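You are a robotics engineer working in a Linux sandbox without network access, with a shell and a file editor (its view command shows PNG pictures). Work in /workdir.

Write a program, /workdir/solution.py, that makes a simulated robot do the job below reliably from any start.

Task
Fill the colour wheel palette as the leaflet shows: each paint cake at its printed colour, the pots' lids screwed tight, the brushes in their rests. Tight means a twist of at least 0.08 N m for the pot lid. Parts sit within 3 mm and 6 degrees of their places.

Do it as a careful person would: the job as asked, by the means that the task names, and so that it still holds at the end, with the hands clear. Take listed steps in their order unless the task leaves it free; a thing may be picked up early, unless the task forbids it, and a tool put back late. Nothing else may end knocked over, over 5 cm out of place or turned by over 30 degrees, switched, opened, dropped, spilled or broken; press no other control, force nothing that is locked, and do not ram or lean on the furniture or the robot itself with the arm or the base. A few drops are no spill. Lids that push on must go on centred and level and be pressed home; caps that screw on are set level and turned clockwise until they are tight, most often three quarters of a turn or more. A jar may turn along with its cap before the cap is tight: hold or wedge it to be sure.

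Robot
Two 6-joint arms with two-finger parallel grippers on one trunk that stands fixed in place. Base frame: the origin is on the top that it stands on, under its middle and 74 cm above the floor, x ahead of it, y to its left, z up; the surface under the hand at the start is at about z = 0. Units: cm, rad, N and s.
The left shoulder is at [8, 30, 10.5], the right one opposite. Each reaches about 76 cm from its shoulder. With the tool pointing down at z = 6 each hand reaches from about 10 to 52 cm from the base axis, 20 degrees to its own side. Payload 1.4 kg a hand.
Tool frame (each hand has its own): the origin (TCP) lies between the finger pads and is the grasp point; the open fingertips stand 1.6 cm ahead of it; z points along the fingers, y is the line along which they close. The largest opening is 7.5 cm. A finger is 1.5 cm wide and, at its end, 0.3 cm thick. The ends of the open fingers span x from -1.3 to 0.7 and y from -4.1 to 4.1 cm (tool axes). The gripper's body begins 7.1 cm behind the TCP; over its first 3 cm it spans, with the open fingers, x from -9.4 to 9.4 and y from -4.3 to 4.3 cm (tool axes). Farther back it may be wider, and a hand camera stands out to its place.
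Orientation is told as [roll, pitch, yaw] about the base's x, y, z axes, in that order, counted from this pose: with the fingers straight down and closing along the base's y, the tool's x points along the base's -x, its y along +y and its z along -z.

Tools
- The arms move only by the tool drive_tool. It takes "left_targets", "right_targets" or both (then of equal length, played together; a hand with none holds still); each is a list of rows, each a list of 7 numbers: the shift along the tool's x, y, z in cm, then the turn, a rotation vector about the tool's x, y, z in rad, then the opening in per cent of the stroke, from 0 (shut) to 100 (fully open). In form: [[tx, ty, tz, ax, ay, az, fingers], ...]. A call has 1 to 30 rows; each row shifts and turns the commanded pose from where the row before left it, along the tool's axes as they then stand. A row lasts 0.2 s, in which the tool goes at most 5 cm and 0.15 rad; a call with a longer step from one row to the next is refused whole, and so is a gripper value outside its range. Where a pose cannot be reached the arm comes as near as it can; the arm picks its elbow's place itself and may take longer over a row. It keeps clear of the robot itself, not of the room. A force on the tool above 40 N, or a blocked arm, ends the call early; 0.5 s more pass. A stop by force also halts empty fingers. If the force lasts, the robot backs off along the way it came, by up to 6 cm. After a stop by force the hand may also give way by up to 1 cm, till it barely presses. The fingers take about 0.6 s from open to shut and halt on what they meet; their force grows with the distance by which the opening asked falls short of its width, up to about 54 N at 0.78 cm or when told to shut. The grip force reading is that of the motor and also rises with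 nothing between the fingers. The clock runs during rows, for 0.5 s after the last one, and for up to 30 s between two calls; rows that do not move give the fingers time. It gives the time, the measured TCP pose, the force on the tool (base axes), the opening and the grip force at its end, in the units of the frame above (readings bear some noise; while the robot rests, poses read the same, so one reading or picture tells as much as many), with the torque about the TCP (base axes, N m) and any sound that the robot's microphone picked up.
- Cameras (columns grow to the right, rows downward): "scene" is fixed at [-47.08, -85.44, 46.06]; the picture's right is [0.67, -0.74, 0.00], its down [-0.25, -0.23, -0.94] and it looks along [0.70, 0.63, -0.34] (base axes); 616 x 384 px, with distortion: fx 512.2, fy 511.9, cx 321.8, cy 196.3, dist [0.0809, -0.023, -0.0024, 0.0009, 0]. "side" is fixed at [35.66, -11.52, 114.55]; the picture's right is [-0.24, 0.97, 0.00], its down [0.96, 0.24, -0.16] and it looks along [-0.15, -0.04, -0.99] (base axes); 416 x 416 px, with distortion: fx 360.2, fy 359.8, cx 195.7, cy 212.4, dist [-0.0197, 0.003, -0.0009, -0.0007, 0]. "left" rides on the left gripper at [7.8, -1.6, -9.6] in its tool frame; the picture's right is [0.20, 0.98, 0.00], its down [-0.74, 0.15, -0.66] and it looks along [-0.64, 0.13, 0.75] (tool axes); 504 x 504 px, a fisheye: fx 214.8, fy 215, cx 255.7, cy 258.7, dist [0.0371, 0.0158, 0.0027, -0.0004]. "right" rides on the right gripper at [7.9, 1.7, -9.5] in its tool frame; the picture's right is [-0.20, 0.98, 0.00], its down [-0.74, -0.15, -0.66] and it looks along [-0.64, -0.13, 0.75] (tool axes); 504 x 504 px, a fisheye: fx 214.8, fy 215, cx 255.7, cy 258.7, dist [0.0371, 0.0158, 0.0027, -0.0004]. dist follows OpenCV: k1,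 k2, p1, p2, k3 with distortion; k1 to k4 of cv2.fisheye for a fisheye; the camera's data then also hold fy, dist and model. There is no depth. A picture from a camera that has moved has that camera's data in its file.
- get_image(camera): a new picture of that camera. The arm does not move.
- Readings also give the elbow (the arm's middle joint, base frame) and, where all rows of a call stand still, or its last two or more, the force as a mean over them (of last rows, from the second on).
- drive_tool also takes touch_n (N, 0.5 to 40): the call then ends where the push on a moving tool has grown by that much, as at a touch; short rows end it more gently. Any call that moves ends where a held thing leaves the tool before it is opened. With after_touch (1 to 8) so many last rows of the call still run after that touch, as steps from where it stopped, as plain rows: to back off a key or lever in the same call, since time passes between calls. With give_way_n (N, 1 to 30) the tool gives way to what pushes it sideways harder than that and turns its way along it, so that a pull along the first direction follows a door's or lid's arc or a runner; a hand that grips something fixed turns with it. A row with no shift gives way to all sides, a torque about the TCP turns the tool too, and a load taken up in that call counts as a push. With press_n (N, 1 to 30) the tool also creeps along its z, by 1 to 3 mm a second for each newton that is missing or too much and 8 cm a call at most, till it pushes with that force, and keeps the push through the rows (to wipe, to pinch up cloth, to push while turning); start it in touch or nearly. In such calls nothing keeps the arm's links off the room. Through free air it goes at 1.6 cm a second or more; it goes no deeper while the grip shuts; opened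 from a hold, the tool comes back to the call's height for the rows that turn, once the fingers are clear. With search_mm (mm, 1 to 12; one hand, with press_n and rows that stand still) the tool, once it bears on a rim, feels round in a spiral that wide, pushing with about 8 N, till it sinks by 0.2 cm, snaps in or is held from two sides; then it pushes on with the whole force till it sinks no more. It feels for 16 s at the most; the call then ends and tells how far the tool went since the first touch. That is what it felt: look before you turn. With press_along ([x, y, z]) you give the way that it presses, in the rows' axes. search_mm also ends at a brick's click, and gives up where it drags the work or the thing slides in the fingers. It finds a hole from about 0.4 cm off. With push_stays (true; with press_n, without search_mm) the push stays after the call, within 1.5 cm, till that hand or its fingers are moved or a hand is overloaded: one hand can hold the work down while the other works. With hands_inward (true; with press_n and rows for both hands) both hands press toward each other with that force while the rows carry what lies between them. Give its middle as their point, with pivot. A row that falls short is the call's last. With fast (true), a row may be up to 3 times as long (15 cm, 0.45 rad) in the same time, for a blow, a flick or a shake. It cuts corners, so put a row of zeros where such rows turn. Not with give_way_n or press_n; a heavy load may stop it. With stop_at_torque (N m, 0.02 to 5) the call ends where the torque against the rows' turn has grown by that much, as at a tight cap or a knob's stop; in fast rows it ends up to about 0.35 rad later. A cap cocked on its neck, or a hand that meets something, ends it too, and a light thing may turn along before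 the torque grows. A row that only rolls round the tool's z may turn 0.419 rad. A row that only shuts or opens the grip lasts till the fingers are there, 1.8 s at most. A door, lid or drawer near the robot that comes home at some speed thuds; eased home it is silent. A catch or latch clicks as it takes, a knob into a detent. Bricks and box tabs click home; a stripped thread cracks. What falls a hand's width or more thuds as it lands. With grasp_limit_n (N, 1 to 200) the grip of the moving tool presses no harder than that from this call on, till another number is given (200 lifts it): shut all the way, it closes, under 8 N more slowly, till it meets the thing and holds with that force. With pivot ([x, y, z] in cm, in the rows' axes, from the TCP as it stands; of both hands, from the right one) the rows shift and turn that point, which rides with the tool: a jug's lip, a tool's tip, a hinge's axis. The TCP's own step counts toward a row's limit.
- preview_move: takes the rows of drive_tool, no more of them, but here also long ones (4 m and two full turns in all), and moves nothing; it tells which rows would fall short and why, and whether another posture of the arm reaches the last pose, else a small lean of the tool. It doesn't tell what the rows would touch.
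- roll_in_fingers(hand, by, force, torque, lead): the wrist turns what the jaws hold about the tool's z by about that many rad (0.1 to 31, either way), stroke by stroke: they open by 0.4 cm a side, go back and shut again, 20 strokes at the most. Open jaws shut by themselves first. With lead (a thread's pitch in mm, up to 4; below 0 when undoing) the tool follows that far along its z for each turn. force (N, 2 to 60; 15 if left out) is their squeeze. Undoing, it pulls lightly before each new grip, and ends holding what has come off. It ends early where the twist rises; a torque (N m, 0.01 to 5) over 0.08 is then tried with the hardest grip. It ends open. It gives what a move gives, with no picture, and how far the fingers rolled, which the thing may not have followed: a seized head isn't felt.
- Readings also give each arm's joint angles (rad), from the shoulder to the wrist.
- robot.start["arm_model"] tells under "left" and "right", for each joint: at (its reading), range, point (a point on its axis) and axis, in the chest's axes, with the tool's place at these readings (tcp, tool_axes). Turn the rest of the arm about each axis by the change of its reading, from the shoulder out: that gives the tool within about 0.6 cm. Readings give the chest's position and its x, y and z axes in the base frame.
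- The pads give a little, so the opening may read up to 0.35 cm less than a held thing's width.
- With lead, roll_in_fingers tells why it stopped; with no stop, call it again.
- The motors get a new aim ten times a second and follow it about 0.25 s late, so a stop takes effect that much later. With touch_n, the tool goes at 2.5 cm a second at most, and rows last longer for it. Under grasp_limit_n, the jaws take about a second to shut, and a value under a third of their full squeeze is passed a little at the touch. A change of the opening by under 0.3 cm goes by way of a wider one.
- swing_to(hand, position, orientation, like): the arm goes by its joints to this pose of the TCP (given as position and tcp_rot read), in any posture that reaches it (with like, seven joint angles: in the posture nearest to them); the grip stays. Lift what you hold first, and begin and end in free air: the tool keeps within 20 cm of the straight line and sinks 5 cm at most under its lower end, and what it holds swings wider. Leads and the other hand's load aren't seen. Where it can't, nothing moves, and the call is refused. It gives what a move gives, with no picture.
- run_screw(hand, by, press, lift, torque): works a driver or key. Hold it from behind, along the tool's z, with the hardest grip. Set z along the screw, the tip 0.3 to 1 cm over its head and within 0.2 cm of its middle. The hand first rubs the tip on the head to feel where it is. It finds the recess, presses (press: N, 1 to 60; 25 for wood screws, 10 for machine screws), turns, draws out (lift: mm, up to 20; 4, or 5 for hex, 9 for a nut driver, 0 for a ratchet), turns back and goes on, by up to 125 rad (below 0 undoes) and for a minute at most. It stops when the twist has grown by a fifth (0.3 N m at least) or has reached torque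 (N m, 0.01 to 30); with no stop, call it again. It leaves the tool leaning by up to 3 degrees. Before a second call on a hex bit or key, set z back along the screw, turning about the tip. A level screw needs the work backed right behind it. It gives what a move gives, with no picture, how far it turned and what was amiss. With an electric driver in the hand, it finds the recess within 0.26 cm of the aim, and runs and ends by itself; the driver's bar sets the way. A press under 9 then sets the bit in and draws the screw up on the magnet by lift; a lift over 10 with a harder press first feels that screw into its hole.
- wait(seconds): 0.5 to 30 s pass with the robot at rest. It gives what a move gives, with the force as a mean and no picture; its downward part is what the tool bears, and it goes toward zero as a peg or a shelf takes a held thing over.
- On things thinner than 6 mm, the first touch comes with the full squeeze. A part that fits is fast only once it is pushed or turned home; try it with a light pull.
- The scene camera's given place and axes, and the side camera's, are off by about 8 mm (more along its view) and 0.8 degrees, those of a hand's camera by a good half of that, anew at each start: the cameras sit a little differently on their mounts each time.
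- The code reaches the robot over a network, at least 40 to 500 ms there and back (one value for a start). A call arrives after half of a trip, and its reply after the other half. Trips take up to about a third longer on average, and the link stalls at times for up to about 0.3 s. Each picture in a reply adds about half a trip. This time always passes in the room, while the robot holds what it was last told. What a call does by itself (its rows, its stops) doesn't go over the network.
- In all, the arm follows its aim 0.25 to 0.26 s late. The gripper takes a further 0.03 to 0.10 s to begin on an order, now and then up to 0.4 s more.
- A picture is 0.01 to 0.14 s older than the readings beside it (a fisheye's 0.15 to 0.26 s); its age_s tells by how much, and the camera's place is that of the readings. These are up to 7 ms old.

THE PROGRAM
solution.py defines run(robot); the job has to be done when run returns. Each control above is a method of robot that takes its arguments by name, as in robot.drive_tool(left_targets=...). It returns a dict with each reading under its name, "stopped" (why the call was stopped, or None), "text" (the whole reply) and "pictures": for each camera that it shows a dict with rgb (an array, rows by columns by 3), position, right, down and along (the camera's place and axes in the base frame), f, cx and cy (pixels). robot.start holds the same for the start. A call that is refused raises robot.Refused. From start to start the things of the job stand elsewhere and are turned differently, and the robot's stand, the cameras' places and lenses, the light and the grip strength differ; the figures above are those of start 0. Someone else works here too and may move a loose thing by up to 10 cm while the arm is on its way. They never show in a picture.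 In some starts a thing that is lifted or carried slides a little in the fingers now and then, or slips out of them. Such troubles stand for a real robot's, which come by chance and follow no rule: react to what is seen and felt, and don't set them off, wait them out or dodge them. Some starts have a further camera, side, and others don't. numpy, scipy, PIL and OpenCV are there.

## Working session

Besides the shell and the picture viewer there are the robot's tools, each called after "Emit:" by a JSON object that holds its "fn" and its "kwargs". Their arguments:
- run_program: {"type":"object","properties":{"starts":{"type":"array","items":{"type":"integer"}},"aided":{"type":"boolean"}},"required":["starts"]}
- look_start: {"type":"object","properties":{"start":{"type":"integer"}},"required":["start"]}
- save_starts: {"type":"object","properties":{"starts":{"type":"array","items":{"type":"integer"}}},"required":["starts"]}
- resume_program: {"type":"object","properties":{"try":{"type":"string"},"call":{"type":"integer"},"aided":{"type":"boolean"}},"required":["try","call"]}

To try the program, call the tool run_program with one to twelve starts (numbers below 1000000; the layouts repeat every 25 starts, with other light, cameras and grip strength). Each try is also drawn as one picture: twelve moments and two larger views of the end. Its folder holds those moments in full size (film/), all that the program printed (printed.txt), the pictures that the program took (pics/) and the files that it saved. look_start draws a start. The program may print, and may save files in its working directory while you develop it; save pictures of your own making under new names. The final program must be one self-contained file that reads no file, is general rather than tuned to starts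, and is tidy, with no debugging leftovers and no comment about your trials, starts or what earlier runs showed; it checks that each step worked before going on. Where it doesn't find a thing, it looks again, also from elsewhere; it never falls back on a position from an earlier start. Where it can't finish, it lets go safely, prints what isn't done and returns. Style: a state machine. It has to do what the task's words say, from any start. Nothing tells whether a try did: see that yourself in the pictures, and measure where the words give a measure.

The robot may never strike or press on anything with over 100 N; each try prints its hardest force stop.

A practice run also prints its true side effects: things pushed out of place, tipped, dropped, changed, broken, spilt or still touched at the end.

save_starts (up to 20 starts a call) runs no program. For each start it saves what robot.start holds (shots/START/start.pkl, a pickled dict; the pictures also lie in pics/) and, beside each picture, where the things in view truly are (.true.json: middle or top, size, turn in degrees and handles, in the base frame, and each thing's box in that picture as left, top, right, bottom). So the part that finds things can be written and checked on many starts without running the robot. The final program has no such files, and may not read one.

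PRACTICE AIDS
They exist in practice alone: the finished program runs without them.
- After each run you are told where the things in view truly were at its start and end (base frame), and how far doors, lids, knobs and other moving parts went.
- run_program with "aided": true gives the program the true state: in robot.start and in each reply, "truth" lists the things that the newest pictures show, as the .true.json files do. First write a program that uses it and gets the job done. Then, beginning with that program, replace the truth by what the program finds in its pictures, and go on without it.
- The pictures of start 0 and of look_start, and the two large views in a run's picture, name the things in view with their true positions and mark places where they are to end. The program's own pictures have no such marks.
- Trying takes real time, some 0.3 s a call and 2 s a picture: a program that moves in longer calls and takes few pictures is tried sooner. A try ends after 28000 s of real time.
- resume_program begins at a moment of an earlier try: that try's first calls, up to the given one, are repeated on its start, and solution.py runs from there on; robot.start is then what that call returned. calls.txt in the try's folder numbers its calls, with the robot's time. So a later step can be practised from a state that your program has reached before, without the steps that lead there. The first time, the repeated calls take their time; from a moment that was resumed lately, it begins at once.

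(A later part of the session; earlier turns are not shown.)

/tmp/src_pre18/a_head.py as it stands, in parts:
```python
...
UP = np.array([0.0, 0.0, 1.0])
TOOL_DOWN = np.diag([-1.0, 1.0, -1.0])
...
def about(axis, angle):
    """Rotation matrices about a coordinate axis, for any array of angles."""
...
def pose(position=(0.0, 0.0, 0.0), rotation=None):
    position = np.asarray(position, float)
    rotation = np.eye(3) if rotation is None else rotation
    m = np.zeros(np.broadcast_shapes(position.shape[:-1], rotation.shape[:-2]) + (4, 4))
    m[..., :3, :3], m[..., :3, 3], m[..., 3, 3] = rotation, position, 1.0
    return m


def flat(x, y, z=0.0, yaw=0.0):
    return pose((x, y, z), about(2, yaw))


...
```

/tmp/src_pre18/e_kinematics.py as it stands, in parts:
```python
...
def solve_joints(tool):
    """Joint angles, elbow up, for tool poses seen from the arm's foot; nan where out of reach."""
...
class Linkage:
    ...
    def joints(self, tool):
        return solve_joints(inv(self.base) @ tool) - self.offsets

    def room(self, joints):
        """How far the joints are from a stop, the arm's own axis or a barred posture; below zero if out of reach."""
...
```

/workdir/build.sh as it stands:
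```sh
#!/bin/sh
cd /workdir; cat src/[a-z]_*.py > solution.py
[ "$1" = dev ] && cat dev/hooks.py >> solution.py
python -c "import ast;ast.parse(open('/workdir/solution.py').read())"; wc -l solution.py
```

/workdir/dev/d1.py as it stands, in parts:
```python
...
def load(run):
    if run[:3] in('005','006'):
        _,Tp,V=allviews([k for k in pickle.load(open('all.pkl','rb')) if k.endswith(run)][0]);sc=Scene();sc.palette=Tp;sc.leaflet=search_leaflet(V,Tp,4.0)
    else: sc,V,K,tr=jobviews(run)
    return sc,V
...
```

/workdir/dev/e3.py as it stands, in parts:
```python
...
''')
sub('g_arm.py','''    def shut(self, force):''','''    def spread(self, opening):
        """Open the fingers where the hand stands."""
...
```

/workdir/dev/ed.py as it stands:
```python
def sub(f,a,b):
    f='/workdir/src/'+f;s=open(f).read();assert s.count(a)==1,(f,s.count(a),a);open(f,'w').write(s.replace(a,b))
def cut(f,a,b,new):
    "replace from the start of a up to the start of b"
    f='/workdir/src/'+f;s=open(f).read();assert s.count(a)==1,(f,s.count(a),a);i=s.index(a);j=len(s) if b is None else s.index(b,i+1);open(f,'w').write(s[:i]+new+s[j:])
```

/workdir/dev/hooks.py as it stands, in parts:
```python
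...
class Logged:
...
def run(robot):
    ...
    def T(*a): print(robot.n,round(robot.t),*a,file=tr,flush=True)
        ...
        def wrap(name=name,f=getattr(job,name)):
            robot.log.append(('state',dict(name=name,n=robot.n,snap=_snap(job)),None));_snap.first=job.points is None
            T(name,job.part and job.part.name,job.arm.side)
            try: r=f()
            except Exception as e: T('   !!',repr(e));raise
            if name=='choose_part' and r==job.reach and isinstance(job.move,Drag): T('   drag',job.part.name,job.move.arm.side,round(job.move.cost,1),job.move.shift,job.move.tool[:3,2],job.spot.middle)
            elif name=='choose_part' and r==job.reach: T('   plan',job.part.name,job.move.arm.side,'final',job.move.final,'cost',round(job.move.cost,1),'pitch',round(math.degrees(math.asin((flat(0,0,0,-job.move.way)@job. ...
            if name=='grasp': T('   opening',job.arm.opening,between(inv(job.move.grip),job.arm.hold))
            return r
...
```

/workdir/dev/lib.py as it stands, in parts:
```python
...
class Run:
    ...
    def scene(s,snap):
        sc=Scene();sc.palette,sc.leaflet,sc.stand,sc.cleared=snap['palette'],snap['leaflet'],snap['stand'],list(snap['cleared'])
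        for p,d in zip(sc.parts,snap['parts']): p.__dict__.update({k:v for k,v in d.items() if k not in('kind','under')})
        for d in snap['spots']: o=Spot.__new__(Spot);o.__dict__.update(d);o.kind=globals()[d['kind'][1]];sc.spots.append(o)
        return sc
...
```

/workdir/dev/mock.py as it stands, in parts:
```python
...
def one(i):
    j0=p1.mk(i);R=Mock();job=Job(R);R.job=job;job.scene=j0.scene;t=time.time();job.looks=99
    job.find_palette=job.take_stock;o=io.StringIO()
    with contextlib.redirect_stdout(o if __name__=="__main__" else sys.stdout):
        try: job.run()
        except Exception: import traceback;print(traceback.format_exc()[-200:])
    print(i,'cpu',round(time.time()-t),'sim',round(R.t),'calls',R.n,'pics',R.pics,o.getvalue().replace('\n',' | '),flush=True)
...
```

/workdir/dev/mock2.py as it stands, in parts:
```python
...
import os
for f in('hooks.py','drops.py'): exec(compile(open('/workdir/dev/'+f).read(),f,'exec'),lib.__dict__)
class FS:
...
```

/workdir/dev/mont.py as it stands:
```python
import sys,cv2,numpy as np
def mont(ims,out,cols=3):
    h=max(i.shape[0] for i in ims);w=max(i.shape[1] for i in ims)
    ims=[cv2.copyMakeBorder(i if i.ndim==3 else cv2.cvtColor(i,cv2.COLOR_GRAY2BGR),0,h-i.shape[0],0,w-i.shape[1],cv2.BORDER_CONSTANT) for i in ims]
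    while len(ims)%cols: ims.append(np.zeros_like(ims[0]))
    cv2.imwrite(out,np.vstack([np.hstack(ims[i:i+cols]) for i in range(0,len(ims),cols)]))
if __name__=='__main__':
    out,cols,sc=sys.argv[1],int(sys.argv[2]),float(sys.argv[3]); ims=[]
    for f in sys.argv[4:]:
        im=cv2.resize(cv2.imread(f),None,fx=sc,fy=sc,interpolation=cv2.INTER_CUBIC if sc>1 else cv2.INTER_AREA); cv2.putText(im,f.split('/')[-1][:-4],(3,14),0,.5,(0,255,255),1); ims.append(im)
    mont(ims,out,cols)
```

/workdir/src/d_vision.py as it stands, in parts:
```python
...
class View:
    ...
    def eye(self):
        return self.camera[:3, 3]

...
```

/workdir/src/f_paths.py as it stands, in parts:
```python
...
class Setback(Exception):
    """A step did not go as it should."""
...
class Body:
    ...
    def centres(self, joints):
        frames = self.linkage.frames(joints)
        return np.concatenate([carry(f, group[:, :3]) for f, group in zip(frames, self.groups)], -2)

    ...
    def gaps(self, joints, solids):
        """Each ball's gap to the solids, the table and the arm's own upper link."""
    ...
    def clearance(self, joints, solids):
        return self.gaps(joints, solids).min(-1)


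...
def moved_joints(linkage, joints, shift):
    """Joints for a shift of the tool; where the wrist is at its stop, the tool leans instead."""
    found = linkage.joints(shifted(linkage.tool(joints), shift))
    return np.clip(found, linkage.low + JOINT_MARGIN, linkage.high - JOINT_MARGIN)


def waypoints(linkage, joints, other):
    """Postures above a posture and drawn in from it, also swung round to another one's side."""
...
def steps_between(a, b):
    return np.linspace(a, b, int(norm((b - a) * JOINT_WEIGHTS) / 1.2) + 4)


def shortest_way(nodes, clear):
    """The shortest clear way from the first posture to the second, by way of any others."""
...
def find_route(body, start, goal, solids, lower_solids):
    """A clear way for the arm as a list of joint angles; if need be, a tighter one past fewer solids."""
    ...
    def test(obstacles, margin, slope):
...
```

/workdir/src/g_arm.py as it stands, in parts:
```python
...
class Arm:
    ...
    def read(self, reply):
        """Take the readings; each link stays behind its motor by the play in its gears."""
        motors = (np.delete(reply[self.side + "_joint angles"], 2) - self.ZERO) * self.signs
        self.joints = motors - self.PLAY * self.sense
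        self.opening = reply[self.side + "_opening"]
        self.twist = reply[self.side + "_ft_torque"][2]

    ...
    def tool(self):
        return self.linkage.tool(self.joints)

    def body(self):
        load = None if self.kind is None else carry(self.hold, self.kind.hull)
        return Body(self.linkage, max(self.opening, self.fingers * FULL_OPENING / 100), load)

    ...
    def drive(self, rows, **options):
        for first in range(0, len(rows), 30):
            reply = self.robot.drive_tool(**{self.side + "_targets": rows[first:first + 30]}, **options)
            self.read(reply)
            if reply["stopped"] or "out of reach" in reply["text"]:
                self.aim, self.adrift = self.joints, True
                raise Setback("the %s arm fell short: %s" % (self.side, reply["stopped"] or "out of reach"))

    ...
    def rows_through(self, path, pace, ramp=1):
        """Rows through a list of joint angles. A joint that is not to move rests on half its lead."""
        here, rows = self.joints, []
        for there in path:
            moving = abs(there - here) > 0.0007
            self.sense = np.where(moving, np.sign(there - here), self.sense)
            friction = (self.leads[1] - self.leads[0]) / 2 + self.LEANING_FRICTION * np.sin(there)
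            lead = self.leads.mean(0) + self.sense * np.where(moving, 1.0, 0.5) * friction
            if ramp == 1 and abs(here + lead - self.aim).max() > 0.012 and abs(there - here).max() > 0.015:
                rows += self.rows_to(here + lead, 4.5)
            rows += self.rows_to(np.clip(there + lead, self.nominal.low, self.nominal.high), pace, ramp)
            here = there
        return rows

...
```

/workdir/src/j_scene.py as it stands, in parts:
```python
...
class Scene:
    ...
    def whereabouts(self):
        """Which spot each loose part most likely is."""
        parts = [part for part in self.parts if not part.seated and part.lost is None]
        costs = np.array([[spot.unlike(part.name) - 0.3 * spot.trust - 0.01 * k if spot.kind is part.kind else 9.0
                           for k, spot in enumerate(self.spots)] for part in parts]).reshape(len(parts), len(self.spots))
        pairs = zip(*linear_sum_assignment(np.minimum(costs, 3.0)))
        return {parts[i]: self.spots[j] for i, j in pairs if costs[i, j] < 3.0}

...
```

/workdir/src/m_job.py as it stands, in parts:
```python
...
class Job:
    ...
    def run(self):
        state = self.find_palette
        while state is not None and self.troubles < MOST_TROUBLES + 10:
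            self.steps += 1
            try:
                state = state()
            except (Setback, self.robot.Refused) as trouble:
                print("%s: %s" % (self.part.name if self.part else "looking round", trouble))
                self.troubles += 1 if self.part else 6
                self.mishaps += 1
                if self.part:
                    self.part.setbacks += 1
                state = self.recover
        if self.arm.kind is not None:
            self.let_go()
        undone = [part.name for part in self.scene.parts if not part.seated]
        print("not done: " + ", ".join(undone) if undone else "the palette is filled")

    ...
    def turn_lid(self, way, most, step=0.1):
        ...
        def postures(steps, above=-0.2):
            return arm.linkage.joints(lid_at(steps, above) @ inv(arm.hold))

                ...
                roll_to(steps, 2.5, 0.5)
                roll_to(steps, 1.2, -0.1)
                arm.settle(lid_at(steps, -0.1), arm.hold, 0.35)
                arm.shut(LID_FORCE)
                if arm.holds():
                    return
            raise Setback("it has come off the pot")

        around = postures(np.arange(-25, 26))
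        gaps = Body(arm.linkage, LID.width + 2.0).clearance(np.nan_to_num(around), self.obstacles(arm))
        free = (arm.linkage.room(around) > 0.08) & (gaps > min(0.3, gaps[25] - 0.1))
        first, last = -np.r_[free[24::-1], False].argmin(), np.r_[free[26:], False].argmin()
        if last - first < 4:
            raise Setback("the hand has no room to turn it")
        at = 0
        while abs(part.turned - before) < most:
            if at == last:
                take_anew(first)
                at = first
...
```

```bash
cd /workdir/dev; python - <<'E'
s=open('mock.py').read()
s=s.replace("    job.find_palette=job.take_stock;","    W=job.scene.whereabouts()\n    for p in job.scene.parts: p.setbacks=99*(p not in W)\n    job.find_palette=job.take_stock;")
open('mock.py','w').write(s)
E
timeout 550 python mock.py 2 15 11 | cut -c1-400; cat ../src/f_paths.py | sed -n 17,161p
```

```text
15 cpu 45 sim 1016 calls 433 pics 166 not done: sponge, brush, brush, lid, lid | 
2 cpu 108 sim 1035 calls 445 pics 152 purple: no clear way for the arm | purple: no clear way for the arm | purple: no clear way for the arm | purple: no clear way for the arm | not done: brush | 
def finger_balls(opening):
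    balls = []
    for z in (1.47, 1.1, 0.6, 0.0, -0.8, -1.7, -2.8, -4.0, -5.4):
        radius, back = np.interp(z, *FINGER_THICK) / 2, np.interp(z, *FINGER_BACK)
        count = math.ceil((FINGER_FRONT - back) / max(0.55, 3.2 * radius)) + 1
        balls += [(x, side * (opening / 2 + radius), z, radius) for side in (1, -1)
                  for x in np.linspace(back + radius, FINGER_FRONT - radius, count)]
    return np.array(balls)


class Body:
    """An arm as balls (x, y, z, radius) that ride on its links, with what it holds."""

    UPPER = np.array([(0, 0, z, radius) for z, radius in ((13, 4.3), (17.5, 4.5), (22, 5.2), (26.4, 5.8))])
    FORE = np.array([(0.245 * z - 6.2, 0, z, 5.0) for z in (1.5, 6, 11, 16, 21, 25.2)])
    WRIST = np.array([(-5.0, 0, 7.3, 4.0), (-7.5, 0, 7.3, 4.0), (0, 0, 4.0, 4.0)])
    RAIL = [(x, y, -7.4, 2.3) for x in (-7.6, -4.4, -1.0) for y in (-2.6, 0.0, 2.6)]
    BARREL = [(-4.4, 0, z, 3.7) for z in (-10.5, -13.5, -16.7)]

    def __init__(self, linkage, opening, load=None):
        self.linkage = linkage
        aside = linkage.lens[1, 3]
        camera = [(8.4, aside * 1.05, -10.3, 1.9), (5.0, aside * 0.8, -11.0, 1.3), (1.8, aside * 0.5, -11.4, 1.5)]
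        held = np.zeros((0, 4)) if load is None else np.c_[load, np.zeros(len(load))]
        self.groups = (self.UPPER, self.FORE, self.WRIST,
                       np.concatenate([self.RAIL, self.BARREL, camera, finger_balls(opening), held]))
        self.radii = np.concatenate([group[:, 3] for group in self.groups])

    def centres(self, joints):
        frames = self.linkage.frames(joints)
        return np.concatenate([carry(f, group[:, :3]) for f, group in zip(frames, self.groups)], -2)

    def solids(self, joints):
        """The arm as a few upright cans, for the other arm to keep clear of."""
        big = self.radii > 1.0
        return [(pose(centre), radius, radius, radius, -radius, radius)
                for centre, radius in zip(self.centres(joints)[big], self.radii[big])]

    def gaps(self, joints, solids):
        """Each ball's gap to the solids, the table and the arm's own upper link."""
        centres = self.centres(joints)
        gaps = np.minimum(solids.gap(centres, 10.0), centres[..., 2])
        hand = len(self.UPPER) + len(self.FORE) + len(self.WRIST)
        local = carry(inv(self.linkage.frames(joints)[0]), centres[..., hand:, :])
        from_shoulder = norm(local) - 5.8
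        local[..., 2] -= np.clip(local[..., 2], 0.0, UPPER_ARM)
        gaps[..., hand:] = np.minimum(gaps[..., hand:], np.minimum(norm(local) - 4.4, from_shoulder))
        return gaps - self.radii

    def clearance(self, joints, solids):
        return self.gaps(joints, solids).min(-1)


JOINT_MARGIN = 0.05


def moved_joints(linkage, joints, shift):
    """Joints for a shift of the tool; where the wrist is at its stop, the tool leans instead."""
    found = linkage.joints(shifted(linkage.tool(joints), shift))
    return np.clip(found, linkage.low + JOINT_MARGIN, linkage.high - JOINT_MARGIN)


def waypoints(linkage, joints, other):
    """Postures above a posture and drawn in from it, also swung round to another one's side."""
    outward = (linkage.tool(joints)[:3, 3] - linkage.base[:3, 3]) * (1, 1, 0)
    radius, found = norm(outward), []
    for rise, limits in ((2, (0, 99)), (4, (0, 99)), (7, (0, 99)), (3, (0, radius - 4)), (6, (0, radius - 9)),
                         (5, (24, 32)), (9, (24, 32)), (8, (18, 21)), (12, (18, 21)), (8, (12, 14)), (3, (15, 18))):
        change = np.clip(radius, *limits) - radius
        via = moved_joints(linkage, joints, unit(outward) * change + rise * UP)
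        found += [np.r_[swing, via[1:]] for swing in (via[0], other[0], via[0] - 0.2, via[0] + 0.2)]
    return [via for via in found if linkage.room(via) > 0]


def steps_between(a, b):
    return np.linspace(a, b, int(norm((b - a) * JOINT_WEIGHTS) / 1.2) + 4)


def shortest_way(nodes, clear):
    """The shortest clear way from the first posture to the second, by way of any others."""
    costs = norm((nodes[:, None] - nodes) * JOINT_WEIGHTS) + 8.0
    checked = set()
    while True:
        lengths, before = dijkstra(costs, indices=0, return_predecessors=True)
        if not np.isfinite(lengths[1]):
            return None
        order = [1]
        while order[0]:
            order.insert(0, before[order[0]])
        for a, b in zip(order, order[1:]):
            if (a, b) not in checked and not clear(steps_between(nodes[a], nodes[b])).all():
                costs[a, b] = costs[b, a] = np.inf
                break
            checked.add((a, b))
        else:
            return list(nodes[order[1:]])


def groped_way(start, goal, clear):
    """Postures on a way out of a tight spot, found by growing a tree of random steps from each end."""
    random = np.random.default_rng(int(1e6 * abs(start).sum()))
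    trees = [[start]], [[goal]]

    def reach(tree, target):
        branch = tree[norm((np.array([way[-1] for way in tree]) - target) * JOINT_WEIGHTS).argmin()]
        steps = steps_between(branch[-1], target)
        free = np.r_[clear(steps), False].argmin()
        if free == len(steps):
            tree.append(branch + [target])
        elif free > 2 and clear(steps_between(branch[-1], steps[free - 2])).all():
            tree.append(branch + [steps[free - 2]])
        return free == len(steps)

    for count in range(1500):
        tree, other = trees[count % 2], trees[1 - count % 2]
        target = tree[random.integers(len(tree))][-1] + random.normal(size=6) * random.uniform(1, 9) / JOINT_WEIGHTS
        if reach(tree, target) and reach(other, target):
            return tree[-1][1:] + other[-1][1:-1]
    return []


def find_route(body, start, goal, solids, lower_solids):
    """A clear way for the arm as a list of joint angles; if need be, a tighter one past fewer solids."""
    linkage = body.linkage
    ends = linkage.tool(np.array([start, goal]))[:, :3, 3]
    least_room = min(JOINT_MARGIN, linkage.room(start), linkage.room(goal)) - 1e-6

    def test(obstacles, margin, slope):
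        end_gaps = body.gaps(np.array([start, goal]), obstacles)

        def clear(joints):
            away = norm(linkage.tool(joints)[:, None, :3, 3] - ends)
            needed = np.minimum((end_gaps - 0.25 + slope * away[..., None]).min(1), margin)
            return (body.gaps(joints, obstacles) > needed).all(1) & (linkage.room(joints) > least_room)
        return clear

    vias = np.array(waypoints(linkage, start, goal) + waypoints(linkage, goal, start)).reshape(-1, 6)
    for clear in (test(solids, 1.8, 0.2), test(lower_solids, 1.4, 0.12)):
        route = shortest_way(np.r_[[start, goal], vias[clear(vias)]], clear)
        if route is not None:
            return route
    route = shortest_way(np.array([start, goal] + groped_way(start, goal, clear)), clear)
    if route is None:
        raise Setback("no clear way for the arm")
    return route
numpy/linalg/_linalg.py:2431: RuntimeWarning: invalid value encountered in det
  r = _umath_linalg.det(a, signature=signature)
```

```bash
cd /workdir/dev; sed -i 's/traceback.format_exc()\[-200:\]/"".join(traceback.format_tb(sys.exc_info()[2])[:6])/' mock.py; timeout 550 python mock.py 11 2>&1 | tr '|' '\n' | cut -c1-170 | tail -22; cat ../src/e_kinematics.py | sed -n 1,100p
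```

```text
numpy/linalg/_linalg.py:2431: RuntimeWarning: invalid value encountered in 
  r = _umath_linalg.det(a, signature=signature)
11 cpu 41 sim 943 calls 401 pics 157   File "/workdir/dev/mock.py", line 39, in one 
     try: job.run() 
          ~~~~~~~^^ 
   File "/workdir/src/m_job.py", line 32, in run 
     state = state() 
   File "/workdir/src/m_job.py", line 587, in screw 
     self.turn_lid(-1, 2.2 * THREAD_TURN) 
     ~~~~~~~~~~~~~^^^^^^^^^^^^^^^^^^^^^^^ 
   File "/workdir/src/m_job.py", line 638, in turn_lid 
     take_anew(first) 
     ~~~~~~~~~^^^^^^^ 
   File "/workdir/src/m_job.py", line 621, in take_anew 
     roll_to(steps, 2.5, 0.5) 
     ~~~~~~~^^^^^^^^^^^^^^^^^ 
   File "/workdir/src/m_job.py", line 613, in roll_to 
     return arm.drive(arm.rows_through(list(path), pace)) 
                      ~~~~~~~~~~~~~~~~^^^^^^^^^^^^^^^^^^ 
  
 


# ------------------------------------------------------------------ the arms' geometry

SIDES = {"right": 1, "left": -1}
SHOULDER, UPPER_ARM, FOREARM, FOREARM_BEND = (2.066, 0.0, 10.435), 26.422, 25.158, -0.2408
WRIST, HAND = 7.347, (4.404, 0.0, 16.66)
JOINT_WEIGHTS = np.array([35.0, 35.0, 30.0, 18.0, 14.0, 7.0])


def link_frames(joints):
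    """Frames of the upper arm, forearm, wrist and tool, seen from the arm's foot."""
    q = np.moveaxis(np.asarray(joints, float), -1, 0)
    upper = pose(rotation=about(2, q[0])) @ pose(SHOULDER, about(1, q[1]))
    fore = upper @ pose(UPPER_ARM * UP, about(1, q[2] + FOREARM_BEND))
    wrist = fore @ pose(FOREARM * UP, about(1, q[3] - FOREARM_BEND))
    return upper, fore, wrist, wrist @ pose(WRIST * UP, about(0, q[4]) @ about(2, q[5])) @ pose(HAND)


def solve_joints(tool):
    """Joint angles, elbow up, for tool poses seen from the arm's foot; nan where out of reach."""
    knuckle = tool[..., :3, 3] - tool[..., :3, :3] @ np.array(HAND)
    swing = np.arctan2(knuckle[..., 1], knuckle[..., 0])
    m = about(2, -swing) @ tool[..., :3, :3]
    lean = np.arctan2(m[..., 0, 2], m[..., 2, 2]) % (2 * math.pi)
    out = norm(knuckle[..., :2]) - SHOULDER[0] - WRIST * np.sin(lean)
    up = knuckle[..., 2] - SHOULDER[2] - WRIST * np.cos(lean)
    cosine = (out ** 2 + up ** 2 - UPPER_ARM ** 2 - FOREARM ** 2) / (2 * UPPER_ARM * FOREARM)
    bend = np.arccos(np.where(abs(cosine) <= 1, cosine, np.nan))
    lift = np.arctan2(out, up) - np.arctan2(FOREARM * np.sin(bend), UPPER_ARM + FOREARM * np.cos(bend))
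    elbow = bend - FOREARM_BEND
    return np.stack([swing, lift, elbow, lean - lift - elbow, -np.arcsin(np.clip(m[..., 1, 2], -1, 1)),
                     np.arctan2(m[..., 1, 0], m[..., 1, 1])], -1)


class Linkage:
    """An arm as it truly stands: its readings are off by what the pictures show."""

    DOUBT = np.r_[[0.025] * 6, [0.3] * 3, [0.012] * 3, [0.008] * 3]

    def __init__(self, side):
        sign = SIDES[side]
        self.foot = flat(6.0, -30.0 * sign)
        self.low = np.array([-2.58 if sign > 0 else -3.01, -1.53, 0.04, -1.53, -1.53, -2.05])
        self.high = np.array([3.01 if sign > 0 else 2.58, 2.05, 3.05, 1.53, 1.53, 2.05])
        self.lens = pose((7.8, 1.64 * sign, -9.65),
                         turn((-0.515, -0.633, 1.69) if sign > 0 else (-0.599, -0.488, 1.304)))
        self.barred, self.shunned = [], []
        self.set_errors(np.zeros(len(self.DOUBT)))

    def set_errors(self, errors):
        """Offsets of the joints, of the foot, and of the camera's bearing."""
        self.errors, self.offsets = errors, errors[:6]
        self.base = nudged(self.foot, errors[6:12])
        self.mount = pose(rotation=turn(errors[12:])) @ self.lens

    def frames(self, joints):
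        return [self.base @ frame for frame in link_frames(joints + self.offsets)]

    def tool(self, joints):
        return self.frames(joints)[-1]

    def joints(self, tool):
        return solve_joints(inv(self.base) @ tool) - self.offsets

    def room(self, joints):
        """How far the joints are from a stop, the arm's own axis or a barred posture; below zero if out of reach."""
        leans = np.cumsum(joints[..., 1:4], -1) + (0.0, FOREARM_BEND, 0.0)
        outward = np.sin(leans) @ (UPPER_ARM, FOREARM, WRIST) + SHOULDER[0]
        stops = np.minimum(joints - self.low, self.high - joints).min(-1)
        for posture in self.barred:
            stops = np.minimum(stops, (norm((joints - posture) * JOINT_WEIGHTS) - 2.5) / 20.0)
        return np.nan_to_num(np.minimum(stops, (outward - 4.0) / 20.0), nan=-1.0)

    def dislike(self, joints):
        """How near the joints are to postures in which something went wrong."""
        return sum((np.exp(-(norm((joints - posture) * JOINT_WEIGHTS) / 6.0) ** 2) for posture in self.shunned),
                   np.zeros(joints.shape[:-1]))


class Sighting:
    """Some points of the palette, and where the camera saw them at some joint readings."""

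    def __init__(self, view, place):
        points = PALETTE.edges(carry(inv(place), view.eye))[:, 0]
        points = points[view.shows(carry(place, points))]
        chosen = [points[0]]
        for _ in range(7):
            chosen.append(points[norm(points[:, None] - np.array(chosen)).min(1).argmax()])
        self.side, self.joints, self.points = view.side, view.joints, np.array(chosen)
        self.rays = unit(carry(inv(view.camera) @ place, self.points))

    def misfit(self, linkage, place):
        camera = linkage.tool(self.joints) @ linkage.mount
        return unit(carry(inv(camera) @ place, self.points)) - self.rays


def calibrate(linkages, sightings, palette, moves):
    """Set the arms' errors so that all sightings agree; the palette was moved before those listed.
```

```bash
cd /workdir/dev; cat > e55.py <<'E'
from ed import *
f='m_job.py'
sub(f,"except (Setback, self.robot.Refused) as trouble:","except (Setback, self.robot.Refused, ValueError, LookupError) as trouble:")
sub(f,"return arm.drive(arm.rows_through(list(path), pace))","return arm.drive(arm.rows_through(list(path[np.isfinite(path).all(1)]), pace))")
sub(f,'''        around = postures(np.arange(-25, 26))
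''','''        around, raised = postures(np.arange(-25, 26)), postures(np.arange(-25, 26), 0.5)
''')
sub(f,"free = (arm.linkage.room(around) > 0.08) & (gaps","free = (arm.linkage.room(around) > 0.08) & (arm.linkage.room(raised) > 0.03) & (gaps")
sub('g_arm.py','''        for there in path:
            moving =''','''        for there in path:
            if not np.isfinite(there).all():
                raise Setback("the place is out of reach")
            moving =''')
s=open('hooks.py').read()
s=s.replace("except Exception as e: T('   !!',repr(e));raise","except Exception as e: T('   !!',repr(e),'' if isinstance(e,Setback) else _tb.format_exc());raise")
open('hooks.py','w').write(s)
E
python e55.py
cat > t53.py <<'E'
from mock import *
fr=lib.find_route
def f(body,a,b,s,l):
    t=time.time()
    try: return fr(body,a,b,s,l)
    except Setback:
        K=body.linkage;print('noway',sys._getframe(3).f_code.co_name,a.round(2),b.round(2),K.tool(np.array([a,b]))[:,:3,3].round(),body.clearance(np.array([a,b]),l).round(2),body.gaps(np.array([a,b]),l).argmin(1),round(time.time()-t));pickle.dump((body,a,b,s,l),open('noway.pkl','wb'));raise
lib.find_route=f
Pool(2).map(one,[2,11],1)
E
timeout 550 python t53.py 2>&1 | cut -c1-260
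```

```text
not done: lid
11 cpu 59 sim 1053 calls 446 pics 163 
noway reach [ 0.46 -0.05  2.05  0.71  0.14  1.41] [ 2.26  0.29  1.82  1.    0.17 -1.75] [[ 37. -13.  10.]
 [-11.   2.   5.]] [4.2  1.07] [ 3 25] 18
purple: no clear way for the arm
noway reach [ 0.46 -0.05  1.97  0.79  0.14  1.41] [ 2.25  0.23  1.89  0.96  0.16 -1.94] [[ 37. -13.  11.]
 [-11.   2.   5.]] [4.2 1.1] [3 9] 15
purple: no clear way for the arm
noway reach [-0.2  -0.22  1.96  1.4  -0.    0.  ] [-2.33  0.26  1.85  1.08 -0.66 -1.65] [[ 23.  27.  14.]
 [-11.   2.   5.]] [2.57 1.3 ] [11 15] 9
purple: no clear way for the arm
noway carry [-2.17 -0.03  2.2   0.49 -0.21 -0.37] [-1.16  0.71  1.18  0.73 -0.03 -0.06] [[-11.   2.   5.]
 [ 27. -18.   5.]] [0.82 1.  ] [ 10 107] 14
purple: no clear way for the arm
not done: brush
2 cpu 103 sim 1035 calls 445 pics 152 
```

```bash
cd /workdir/dev; grep -E "purple|!!" ../runs/018_start127/trace.txt | cut -c1-140 | head -20; cat > t54.py <<'E'
from lib import *
body,a,b,s,l=pickle.load(open('noway.pkl','rb'));K=body.linkage
print(a,b)
for nm,(p,q) in dict(start=(a,b),goal=(b,a)).items():
    V=np.array(waypoints(K,p,q));g=body.gaps(V,l)
    for v,x in list(zip(V,g))[:44]:
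        if nm=='start': 
            st=body.gaps(steps_between(p,v),l);print(v.round(1),K.tool(v)[:3,3].round(),x.min().round(1),x.argmin(),st.min().round(1),st.min(0).argmin())
E
python t54.py | awk 'NR%2==0'
```

```text
58 138    plan purple right final True cost 3.8 pitch -10 [-10.78    1.474   0.9  ]
58 138 reach purple right
58 138    !! Setback('no clear way for the arm')
58 138 recover purple right
59 152 choose_part purple right
59 152    plan purple right final True cost 4.5 pitch -20 [-10.78    1.474   0.9  ]
59 152 reach purple right
64 177 grasp purple right
69 186 carry purple right
69 186    !! Setback('no clear way for the arm')
69 186 recover purple right
70 196 rethink purple right
70 196 carry purple right
70 196    !! Setback('no clear way for the arm')
70 196 recover purple right
71 205 rethink purple right
71 205 carry purple right
71 205    !! Setback('no clear way for the arm')
71 205 recover purple right
72 215 rethink purple right
[-2.2 -0.1  2.1  0.6 -0.2 -0.4] [-11.   2.   7.] 0.3 10 0.3 10
[-2.4 -0.1  2.1  0.6 -0.2 -0.4] [-16.   6.   7.] 4.2 3 0.8 10
[-2.2 -0.1  2.1  0.7 -0.2 -0.4] [-11.   2.   9.] -0.3 10 -0.3 10
[-2.4 -0.1  2.1  0.7 -0.2 -0.4] [-16.   6.   9.] 4.2 3 0.8 10
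[-2.2 -0.1  2.   0.8 -0.2 -0.4] [-11.   2.  12.] -1.0 15 -1.0 15
[-2.4 -0.1  2.   0.8 -0.2 -0.4] [-16.   6.  12.] 4.2 3 0.8 10
[-2.2 -0.2  2.2  0.6 -0.2 -0.4] [-9.  6.  8.] -1.2 15 -1.2 15
[-2.4 -0.2  2.2  0.6 -0.2 -0.4] [-13.   9.   8.] 4.2 3 0.8 10
[-2.2 -0.4  2.3  0.8 -0.2 -0.4] [-6. 10. 11.] 1.3 98 -1.2 15
[-2.4 -0.4  2.3  0.8 -0.2 -0.4] [-10.  13.  11.] 4.2 3 0.8 10
[-2.2 -0.1  2.1  0.7 -0.2 -0.4] [-10.   3.  10.] -0.7 15 -0.7 15
[-2.4 -0.1  2.1  0.7 -0.2 -0.4] [-16.   6.  10.] 4.2 3 0.8 10
[-2.2 -0.1  1.9  0.9 -0.2 -0.4] [-10.   3.  14.] -1.9 15 -1.9 15
[-2.4 -0.1  1.9  0.9 -0.2 -0.4] [-16.   6.  14.] 4.0 15 0.8 10
[-2.2 -0.5  2.2  1.  -0.2 -0.4] [-5. 12. 13.] 3.4 98 -1.3 15
[-2.4 -0.5  2.2  1.  -0.2 -0.4] [-8. 15. 13.] 4.2 3 0.6 15
[-2.2 -0.5  2.1  1.1 -0.2 -0.4] [-5. 12. 17.] 3.7 98 -1.7 15
[-2.4 -0.5  2.1  1.1 -0.2 -0.4] [-8. 15. 17.] 4.2 3 0.5 15
[-2.3 -0.8  2.3  1.2 -0.3 -0.5] [-1. 18. 13.] -1.3 3 -1.3 3
[-2.5 -0.8  2.3  1.2 -0.3 -0.5] [-3. 20. 13.] -1.2 3 -1.2 3
[-2.2 -0.7  2.5  0.9 -0.2 -0.4] [-3. 15.  8.] 0.3 25 -0.7 15
[-2.4 -0.7  2.5  0.9 -0.2 -0.4] [-6. 17.  8.] 0.3 25 0.3 25
```

```bash
cd /workdir/dev; sed -i "s/pickle.dump((body,a,b,s,l),open('noway.pkl','wb'))/pickle.dump((body,a,b,s,l),open('noway%d.pkl'%len(glob.glob('noway?.pkl')),'wb'))/; s/Pool(2).map(one,\[2,11\],1)/Pool(2).map(one,[int(a) for a in sys.argv[1:]],1)/" t53.py; timeout 250 python t53.py 2 >/dev/null 2>&1; ls noway*
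cat > e56.py <<'E'
from ed import *
f='f_paths.py'
sub(f,'''def steps_between(a, b):''','''def tucked_waypoints(linkage, joints):
    """Postures drawn far in, at about a posture's swing, with the camera turned to either side."""
    tools = [flat(radius, 0, height) @ pose(rotation=about(1, pitch) @ about(2, roll) @ TOOL_DOWN)
             for radius, height, pitch in ((19, 12, 0.0), (16, 10, 0.3), (20, 20, 0.4)) for roll in (-1.6, 1.6)]
    return [np.r_[joints[0] + swing, via[1:]] for via in solve_joints(np.array(tools)) for swing in (-0.25, 0.0, 0.25)
            if linkage.room(via) > 0]


def steps_between(a, b):''')
sub(f,'''    vias = np.array(waypoints(linkage, start, goal) + waypoints(linkage, goal, start)).reshape(-1, 6)
    for clear in (test(solids, 1.8, 0.2), test(lower_solids, 1.4, 0.12)):
        route = shortest_way(np.r_[[start, goal], vias[clear(vias)]], clear)
''','''    vias = waypoints(linkage, start, goal) + waypoints(linkage, goal, start)
    more = vias + tucked_waypoints(linkage, start) + tucked_waypoints(linkage, goal)
    for clear, nodes in ((test(solids, 1.8, 0.2), vias), (test(lower_solids, 1.4, 0.12), more)):
        nodes = np.reshape(nodes, (-1, 6))
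        route = shortest_way(np.r_[[start, goal], nodes[clear(nodes)]], clear)
''')
E
python e56.py; cat > t54.py <<'E'
from lib import *
import lib
gw=lib.groped_way
def g(*a): print('  rrt');return gw(*a)
lib.groped_way=g
for f in sorted(glob.glob('noway?.pkl')):
    body,a,b,s,l=pickle.load(open(f,'rb'));K=body.linkage;t=time.time()
    V=np.array(tucked_waypoints(K,a));print(len(V),body.clearance(V,l).round(1))
    try: r=find_route(body,a,b,s,l);print(f,np.array(r).round(1).tolist(),round(time.time()-t))
    except Setback: print(f,'none',round(time.time()-t))
E
python t54.py
```

```text
noway.pkl
noway0.pkl
noway1.pkl
noway2.pkl
noway3.pkl
12 [4.2 4.2 4.2 4.2 4.2 4.2 3.9 3.9 3.7 3.9 3.9 3.9]
  rrt
noway0.pkl none 17
12 [4.2 4.2 4.2 4.2 4.2 4.2 4.2 4.2 4.  4.2 4.2 4.2]
  rrt
noway1.pkl none 15
12 [ 2.9  1.5 -1.6  2.9  3.3 -1.6  3.7  1.5 -2.7  3.7  2.9 -2.7]
  rrt
noway2.pkl none 9
12 [ 4.2  1.2 -1.4 -4.3  0.4 -1.4  3.5  1.2 -3.6 -4.   0.8 -3.6]
noway3.pkl [[-2.4, -0.2, 2.2, 0.6, -0.2, -0.4], [-2.2, -0.6, 2.2, 1.0, -0.0, -0.1], [-1.4, -0.3, 2.1, 1.3, -0.0, -1.4], [-1.2, 0.5, 1.4, 0.7, -0.0, -0.1], [-1.2, 0.7, 1.2, 0.7, -0.0, -0.1]] 6
```

```bash
cd /workdir/dev; cat > t55.py <<'E'
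from lib import *
for f in('noway0.pkl','noway2.pkl'):
    body,a,b,s,l=pickle.load(open(f,'rb'));K=body.linkage;print(a.round(1),b.round(1))
    for r,h,p in ((19,12,0),(16,10,.3),(20,20,.4),(15,14,0),(13,10,.3),(17,8,.5),(22,16,.3),(18,14,-.4),(22,12,.6)):
        o=''
        for roll in(-1.6,0,1.6):
            v=solve_joints(flat(r,0,h)@pose(rotation=about(1,p)@about(2,roll)@TOOL_DOWN))
            if K.room(v)<0: o+=' | x';continue
            g=body.gaps(steps_between(np.r_[a[0],v[1:]],np.r_[b[0]+.2*np.sign(b[0]),v[1:]]),l);o+=' | %.1f@%d'%(g.min(),g.min(0).argmin())
        print(r,h,p,o)
    V=np.array(waypoints(K,b,a));print([round(float(body.clearance(steps_between(b,v),l).min()),1) for v in V if abs(v[0]-b[0])<1])
    print([(np.round(i[0][:3,3]).tolist(),i[1:]) for i in l.items if i[-1]>25])
E
python t55.py
```

```text
[ 0.5 -0.   2.   0.7  0.1  1.4] [ 2.3  0.3  1.8  1.   0.2 -1.8]
19 12 0  | -1.4@11 | -5.4@11 | -1.4@11
16 10 0.3  | -3.5@11 | -6.5@11 | -3.5@11
20 20 0.4  | x | x | x
15 14 0  | 2.6@11 | -1.2@11 | 2.6@11
13 10 0.3  | -0.6@11 | -4.5@11 | -0.6@11
17 8 0.5  | -6.5@11 | -7.6@9 | -6.5@11
22 16 0.3  | x | x | x
18 14 -0.4  | 3.3@0 | 2.6@25 | 3.3@0
22 12 0.6  | x | x | x
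[0.8, -5.2, 1.1, 0.5, -5.8, 1.1, -0.2, -6.6, 1.1, -3.0, -4.4, 0.1, -3.8, -3.8, -2.3, -2.7, -4.1, -0.1, -3.7, -4.2, -0.8, -4.1, -3.6, -3.3, -3.9, -3.9, -3.4, -4.7, -3.6, -3.1, -4.6, -3.1, -3.0]
[([0.0, 0.0, 8.0], (3.0, 3.0, 3.0, 0.0, 70.0)), ([67.0, 16.0, 0.0], (150.0, 10.0, 0.0, 0.0, 150.0)), ([97.0, -77.0, 0.0], (20.0, 150.0, 0.0, 0.0, 30.0)), ([-28.0, 40.0, 0.0], (20.0, 150.0, 0.0, 0.0, 30.0))]
[-0.2 -0.2  2.   1.4 -0.   0. ] [-2.3  0.3  1.8  1.1 -0.7 -1.7]
19 12 0  | -1.4@11 | -5.4@11 | -6.2@25
16 10 0.3  | -3.5@11 | -6.4@11 | -5.8@25
20 20 0.4  | x | x | x
15 14 0  | -0.7@3 | -1.2@11 | -5.1@25
13 10 0.3  | -0.6@11 | -4.5@11 | -5.0@25
17 8 0.5  | -6.5@11 | -7.6@9 | -6.5@11
22 16 0.3  | x | x | x
18 14 -0.4  | -5.2@3 | -3.0@3 | -5.3@25
22 12 0.6  | x | x | x
[0.8, -2.9, -4.5, 0.3, -2.9, -4.3, -0.4, -2.9, -4.4, 1.1, -2.9, -4.7, 1.2, -2.9, -2.7, 0.2, -2.9, -4.6, -0.6, -2.9, -4.6, 1.3, -2.8, -1.8, 0.9, -3.8, -2.8, -0.7, -4.4, 0.3, 1.0, -2.8, -0.3]
[([0.0, 0.0, 8.0], (3.0, 3.0, 3.0, 0.0, 70.0)), ([67.0, 16.0, 0.0], (150.0, 10.0, 0.0, 0.0, 150.0)), ([97.0, -77.0, 0.0], (20.0, 150.0, 0.0, 0.0, 30.0)), ([-28.0, 40.0, 0.0], (20.0, 150.0, 0.0, 0.0, 30.0))]
```

```bash
cd /workdir/dev; cat > e57.py <<'E'
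from ed import *
f='f_paths.py'
sub(f,"in ((19, 12, 0.0), (16, 10, 0.3), (20, 20, 0.4)) for roll in (-1.6, 1.6)]","in ((15, 14, 0.0), (17, 11, -0.2), (20, 14, -0.4)) for roll in (-1.6, 0, 1.6)]")
sub(f,"for swing in (-0.25, 0.0, 0.25)\n","for swing in (-0.3, 0.0, 0.3)\n")
E
python e57.py; python t54.py
```

```text
27 [3.5 3.5 3.5 2.3 2.3 2.3 3.5 3.5 3.5 3.3 3.3 2.9 1.8 1.8 1.8 3.3 3.3 3.3 3.7 3.7 3.7 3.9 3.9 3.9 3.7 3.7 3.7]
  rrt
noway0.pkl none 16
27 [4.2 4.2 4.2 2.3 2.3 2.3 4.2 4.2 4.2 4.1 4.1 4.  1.8 1.8 1.8 4.1 4.1 4.1 3.7 3.7 3.7 3.9 3.9 3.9 3.7 3.7 3.7]
  rrt
noway1.pkl none 14
27 [-0.5  0.2  0.4  2.3  2.3 -2.5 -0.5  0.2  0.4 -3.1 -2.6 -0.9  0.2  0.9 -1.3 -3.1 -2.6 -0.9 -4.  -3.8 -2.  -1.3 -0.5 -0.7 -4.  -3.8 -2. ]
noway2.pkl [[-2.6, -0.6, 2.3, 1.2, -0.1, 1.3], [-2.3, 0.3, 1.8, 1.1, -0.7, -1.7]] 2
27 [ 4.2  4.   3.   2.3  1.1 -0.5 -4.4 -0.3  3.   3.8  3.8  1.6  1.8  1.8  0.7 -4.7 -0.7  1.6  2.6  2.6  0.8  3.8  2.8  2.3 -5.1 -0.9  0.8]
noway3.pkl [[-2.4, -0.2, 2.2, 0.6, -0.2, -0.4], [-2.2, -0.5, 2.2, 1.0, -0.2, -0.4], [-1.5, -0.4, 2.2, 1.2, -0.0, 0.0], [-1.2, 0.7, 1.2, 0.7, -0.0, -0.1]] 6
```

```bash
cd /workdir/dev; cat > t55.py <<'E'
from lib import *
body,a,b,s,l=pickle.load(open('noway0.pkl','rb'));K=body.linkage
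g=body.gaps(b,l);print([(int(k),round(float(g[k]),1)) for k in np.argsort(g)[:12]]);print(body.centres(b)[[3,9,10,11,12,25]].round(1))
for d in (.1,.2,.3,.4,.5):
    v=b+np.eye(6)[0]*d;g=body.gaps(v,l);print(d,g.min().round(1),g.argmin())
for v in tucked_waypoints(K,b)[2::3]:
    g=body.gaps(steps_between(moved_joints(K,b,4*UP)+np.eye(6)[0]*.2,v),l);print(v.round(1),g.min().round(1),g.min(0).argmin(),body.clearance(v,l).round(1))
E
python t55.py
```

```text
[(25, 1.1), (8, 1.1), (31, 1.3), (39, 1.3), (48, 1.4), (26, 1.5), (30, 1.5), (38, 1.6), (58, 1.6), (47, 1.6), (9, 1.6), (29, 1.7)]
[[ -0.1 -22.7  35.8]
 [-15.5  -4.1  28.5]
 [-18.8  -0.1  21.3]
 [-20.4   1.8  21.4]
 [-15.5  -4.1  24.5]
 [ -5.4   5.4  17.1]]
0.1 2.2 25
0.2 3.8 32
0.3 3.8 32
0.4 3.8 32
0.5 3.8 32
[ 2.6 -0.4  2.1  1.5 -0.   1.3] -0.7 25 3.5
[ 2.6 -0.3  2.   1.4 -0.   0. ] -0.6 25 2.3
[ 2.6 -0.4  2.1  1.5 -0.  -1.3] -1.0 25 3.5
[ 2.6 -0.6  2.3  1.2 -0.1  1.3] -0.7 25 3.3
[ 2.6 -0.4  2.2  1.2 -0.   0. ] -0.6 25 1.8
[ 2.6 -0.6  2.3  1.2  0.1 -1.3] -1.1 25 3.3
[ 2.6 -0.6  2.3  1.1 -0.1  1.3] -0.6 25 3.7
[ 2.6 -0.5  2.1  1.1 -0.   0. ] -0.7 25 3.9
[ 2.6 -0.6  2.3  1.1  0.1 -1.3] -1.3 25 3.7
```

```bash
cd /workdir/dev; cat > e58.py <<'E'
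from ed import *
f='f_paths.py'
cut(f,'def tucked_waypoints','def steps_between','''def detours(linkage, joints):
    """Postures swung aside from a posture or drawn far in there, also with the camera turned to either side."""
    tools = [flat(radius, 0, height) @ pose(rotation=about(1, pitch) @ about(2, roll) @ TOOL_DOWN)
             for radius, height, pitch in ((15, 14, 0.0), (18, 12, -0.3)) for roll in (-1.6, 0, 1.6)]
    raised = moved_joints(linkage, joints, 4 * UP)
    found = [np.r_[joints[0] + swing, via[1:]] for swing in (-0.4, 0.0, 0.4)
             for via in [raised, raised * (1, 1, 1, 1, 0, 0), *solve_joints(np.array(tools))]]
    return [via for via in found if linkage.room(via) > 0]


''')
sub(f,"tucked_waypoints(linkage, start) + tucked_waypoints(linkage, goal)","detours(linkage, start) + detours(linkage, goal)")
E
python e58.py; sed -i 's/^    V=np.array(tucked.*$//' t54.py; python t54.py
```

```text
noway0.pkl [[1.9, -0.4, 2.1, 1.5, -0.0, -1.3], [2.6, -0.3, 1.9, 1.5, 0.2, -1.6], [2.7, 0.3, 1.7, 1.2, 0.2, -1.8], [2.3, 0.3, 1.8, 1.0, 0.2, -1.8]] 8
noway1.pkl [[1.9, -0.4, 2.1, 1.5, -0.0, 1.3], [2.3, -0.4, 2.1, 1.5, -0.0, 1.3], [2.7, 0.2, 1.8, 1.1, 0.2, -1.9], [2.3, 0.2, 1.9, 1.0, 0.2, -1.9]] 6
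noway2.pkl [[-2.3, -0.5, 1.9, 1.5, -0.0, 0.0], [-2.3, 0.2, 1.7, 1.2, -0.0, -0.0], [-2.3, 0.3, 1.8, 1.1, -0.7, -1.7]] 3
noway3.pkl [[-2.4, -0.2, 2.2, 0.6, -0.2, -0.4], [-2.2, -0.5, 2.1, 1.1, -0.0, -0.1], [-1.6, -0.3, 2.0, 1.4, -0.0, 0.0], [-1.2, 0.5, 1.4, 0.7, -0.0, -0.1], [-1.2, 0.7, 1.2, 0.7, -0.0, -0.1]] 6
```

```bash
cd /workdir/dev; timeout 300 python mock2.py 9 20 2>&1 | cut -c1-160 | grep -v "test drop" | tail; cd ..; ./build.sh dev; cat dev/drops.py >> solution.py; echo "_ONLY=[];_SEED=0;_DROP=[(31.7,-18.6),(36.3,-18.8),(35.3,-11.1),(30.5,-17.9),(31.3,-14.5)]" >> solution.py; python -c "import solution"
```

```text
not done: pink, yellow, teal, blue, grey, black, sponge, brush, brush, pot, lid
real 43 cpu 56 calls 453 pics 79
not done: orange, yellow, teal, purple, grey, white, sponge, brush, pot, lid
real 25 cpu 22 calls 403 pics 68
2709 solution.py
```

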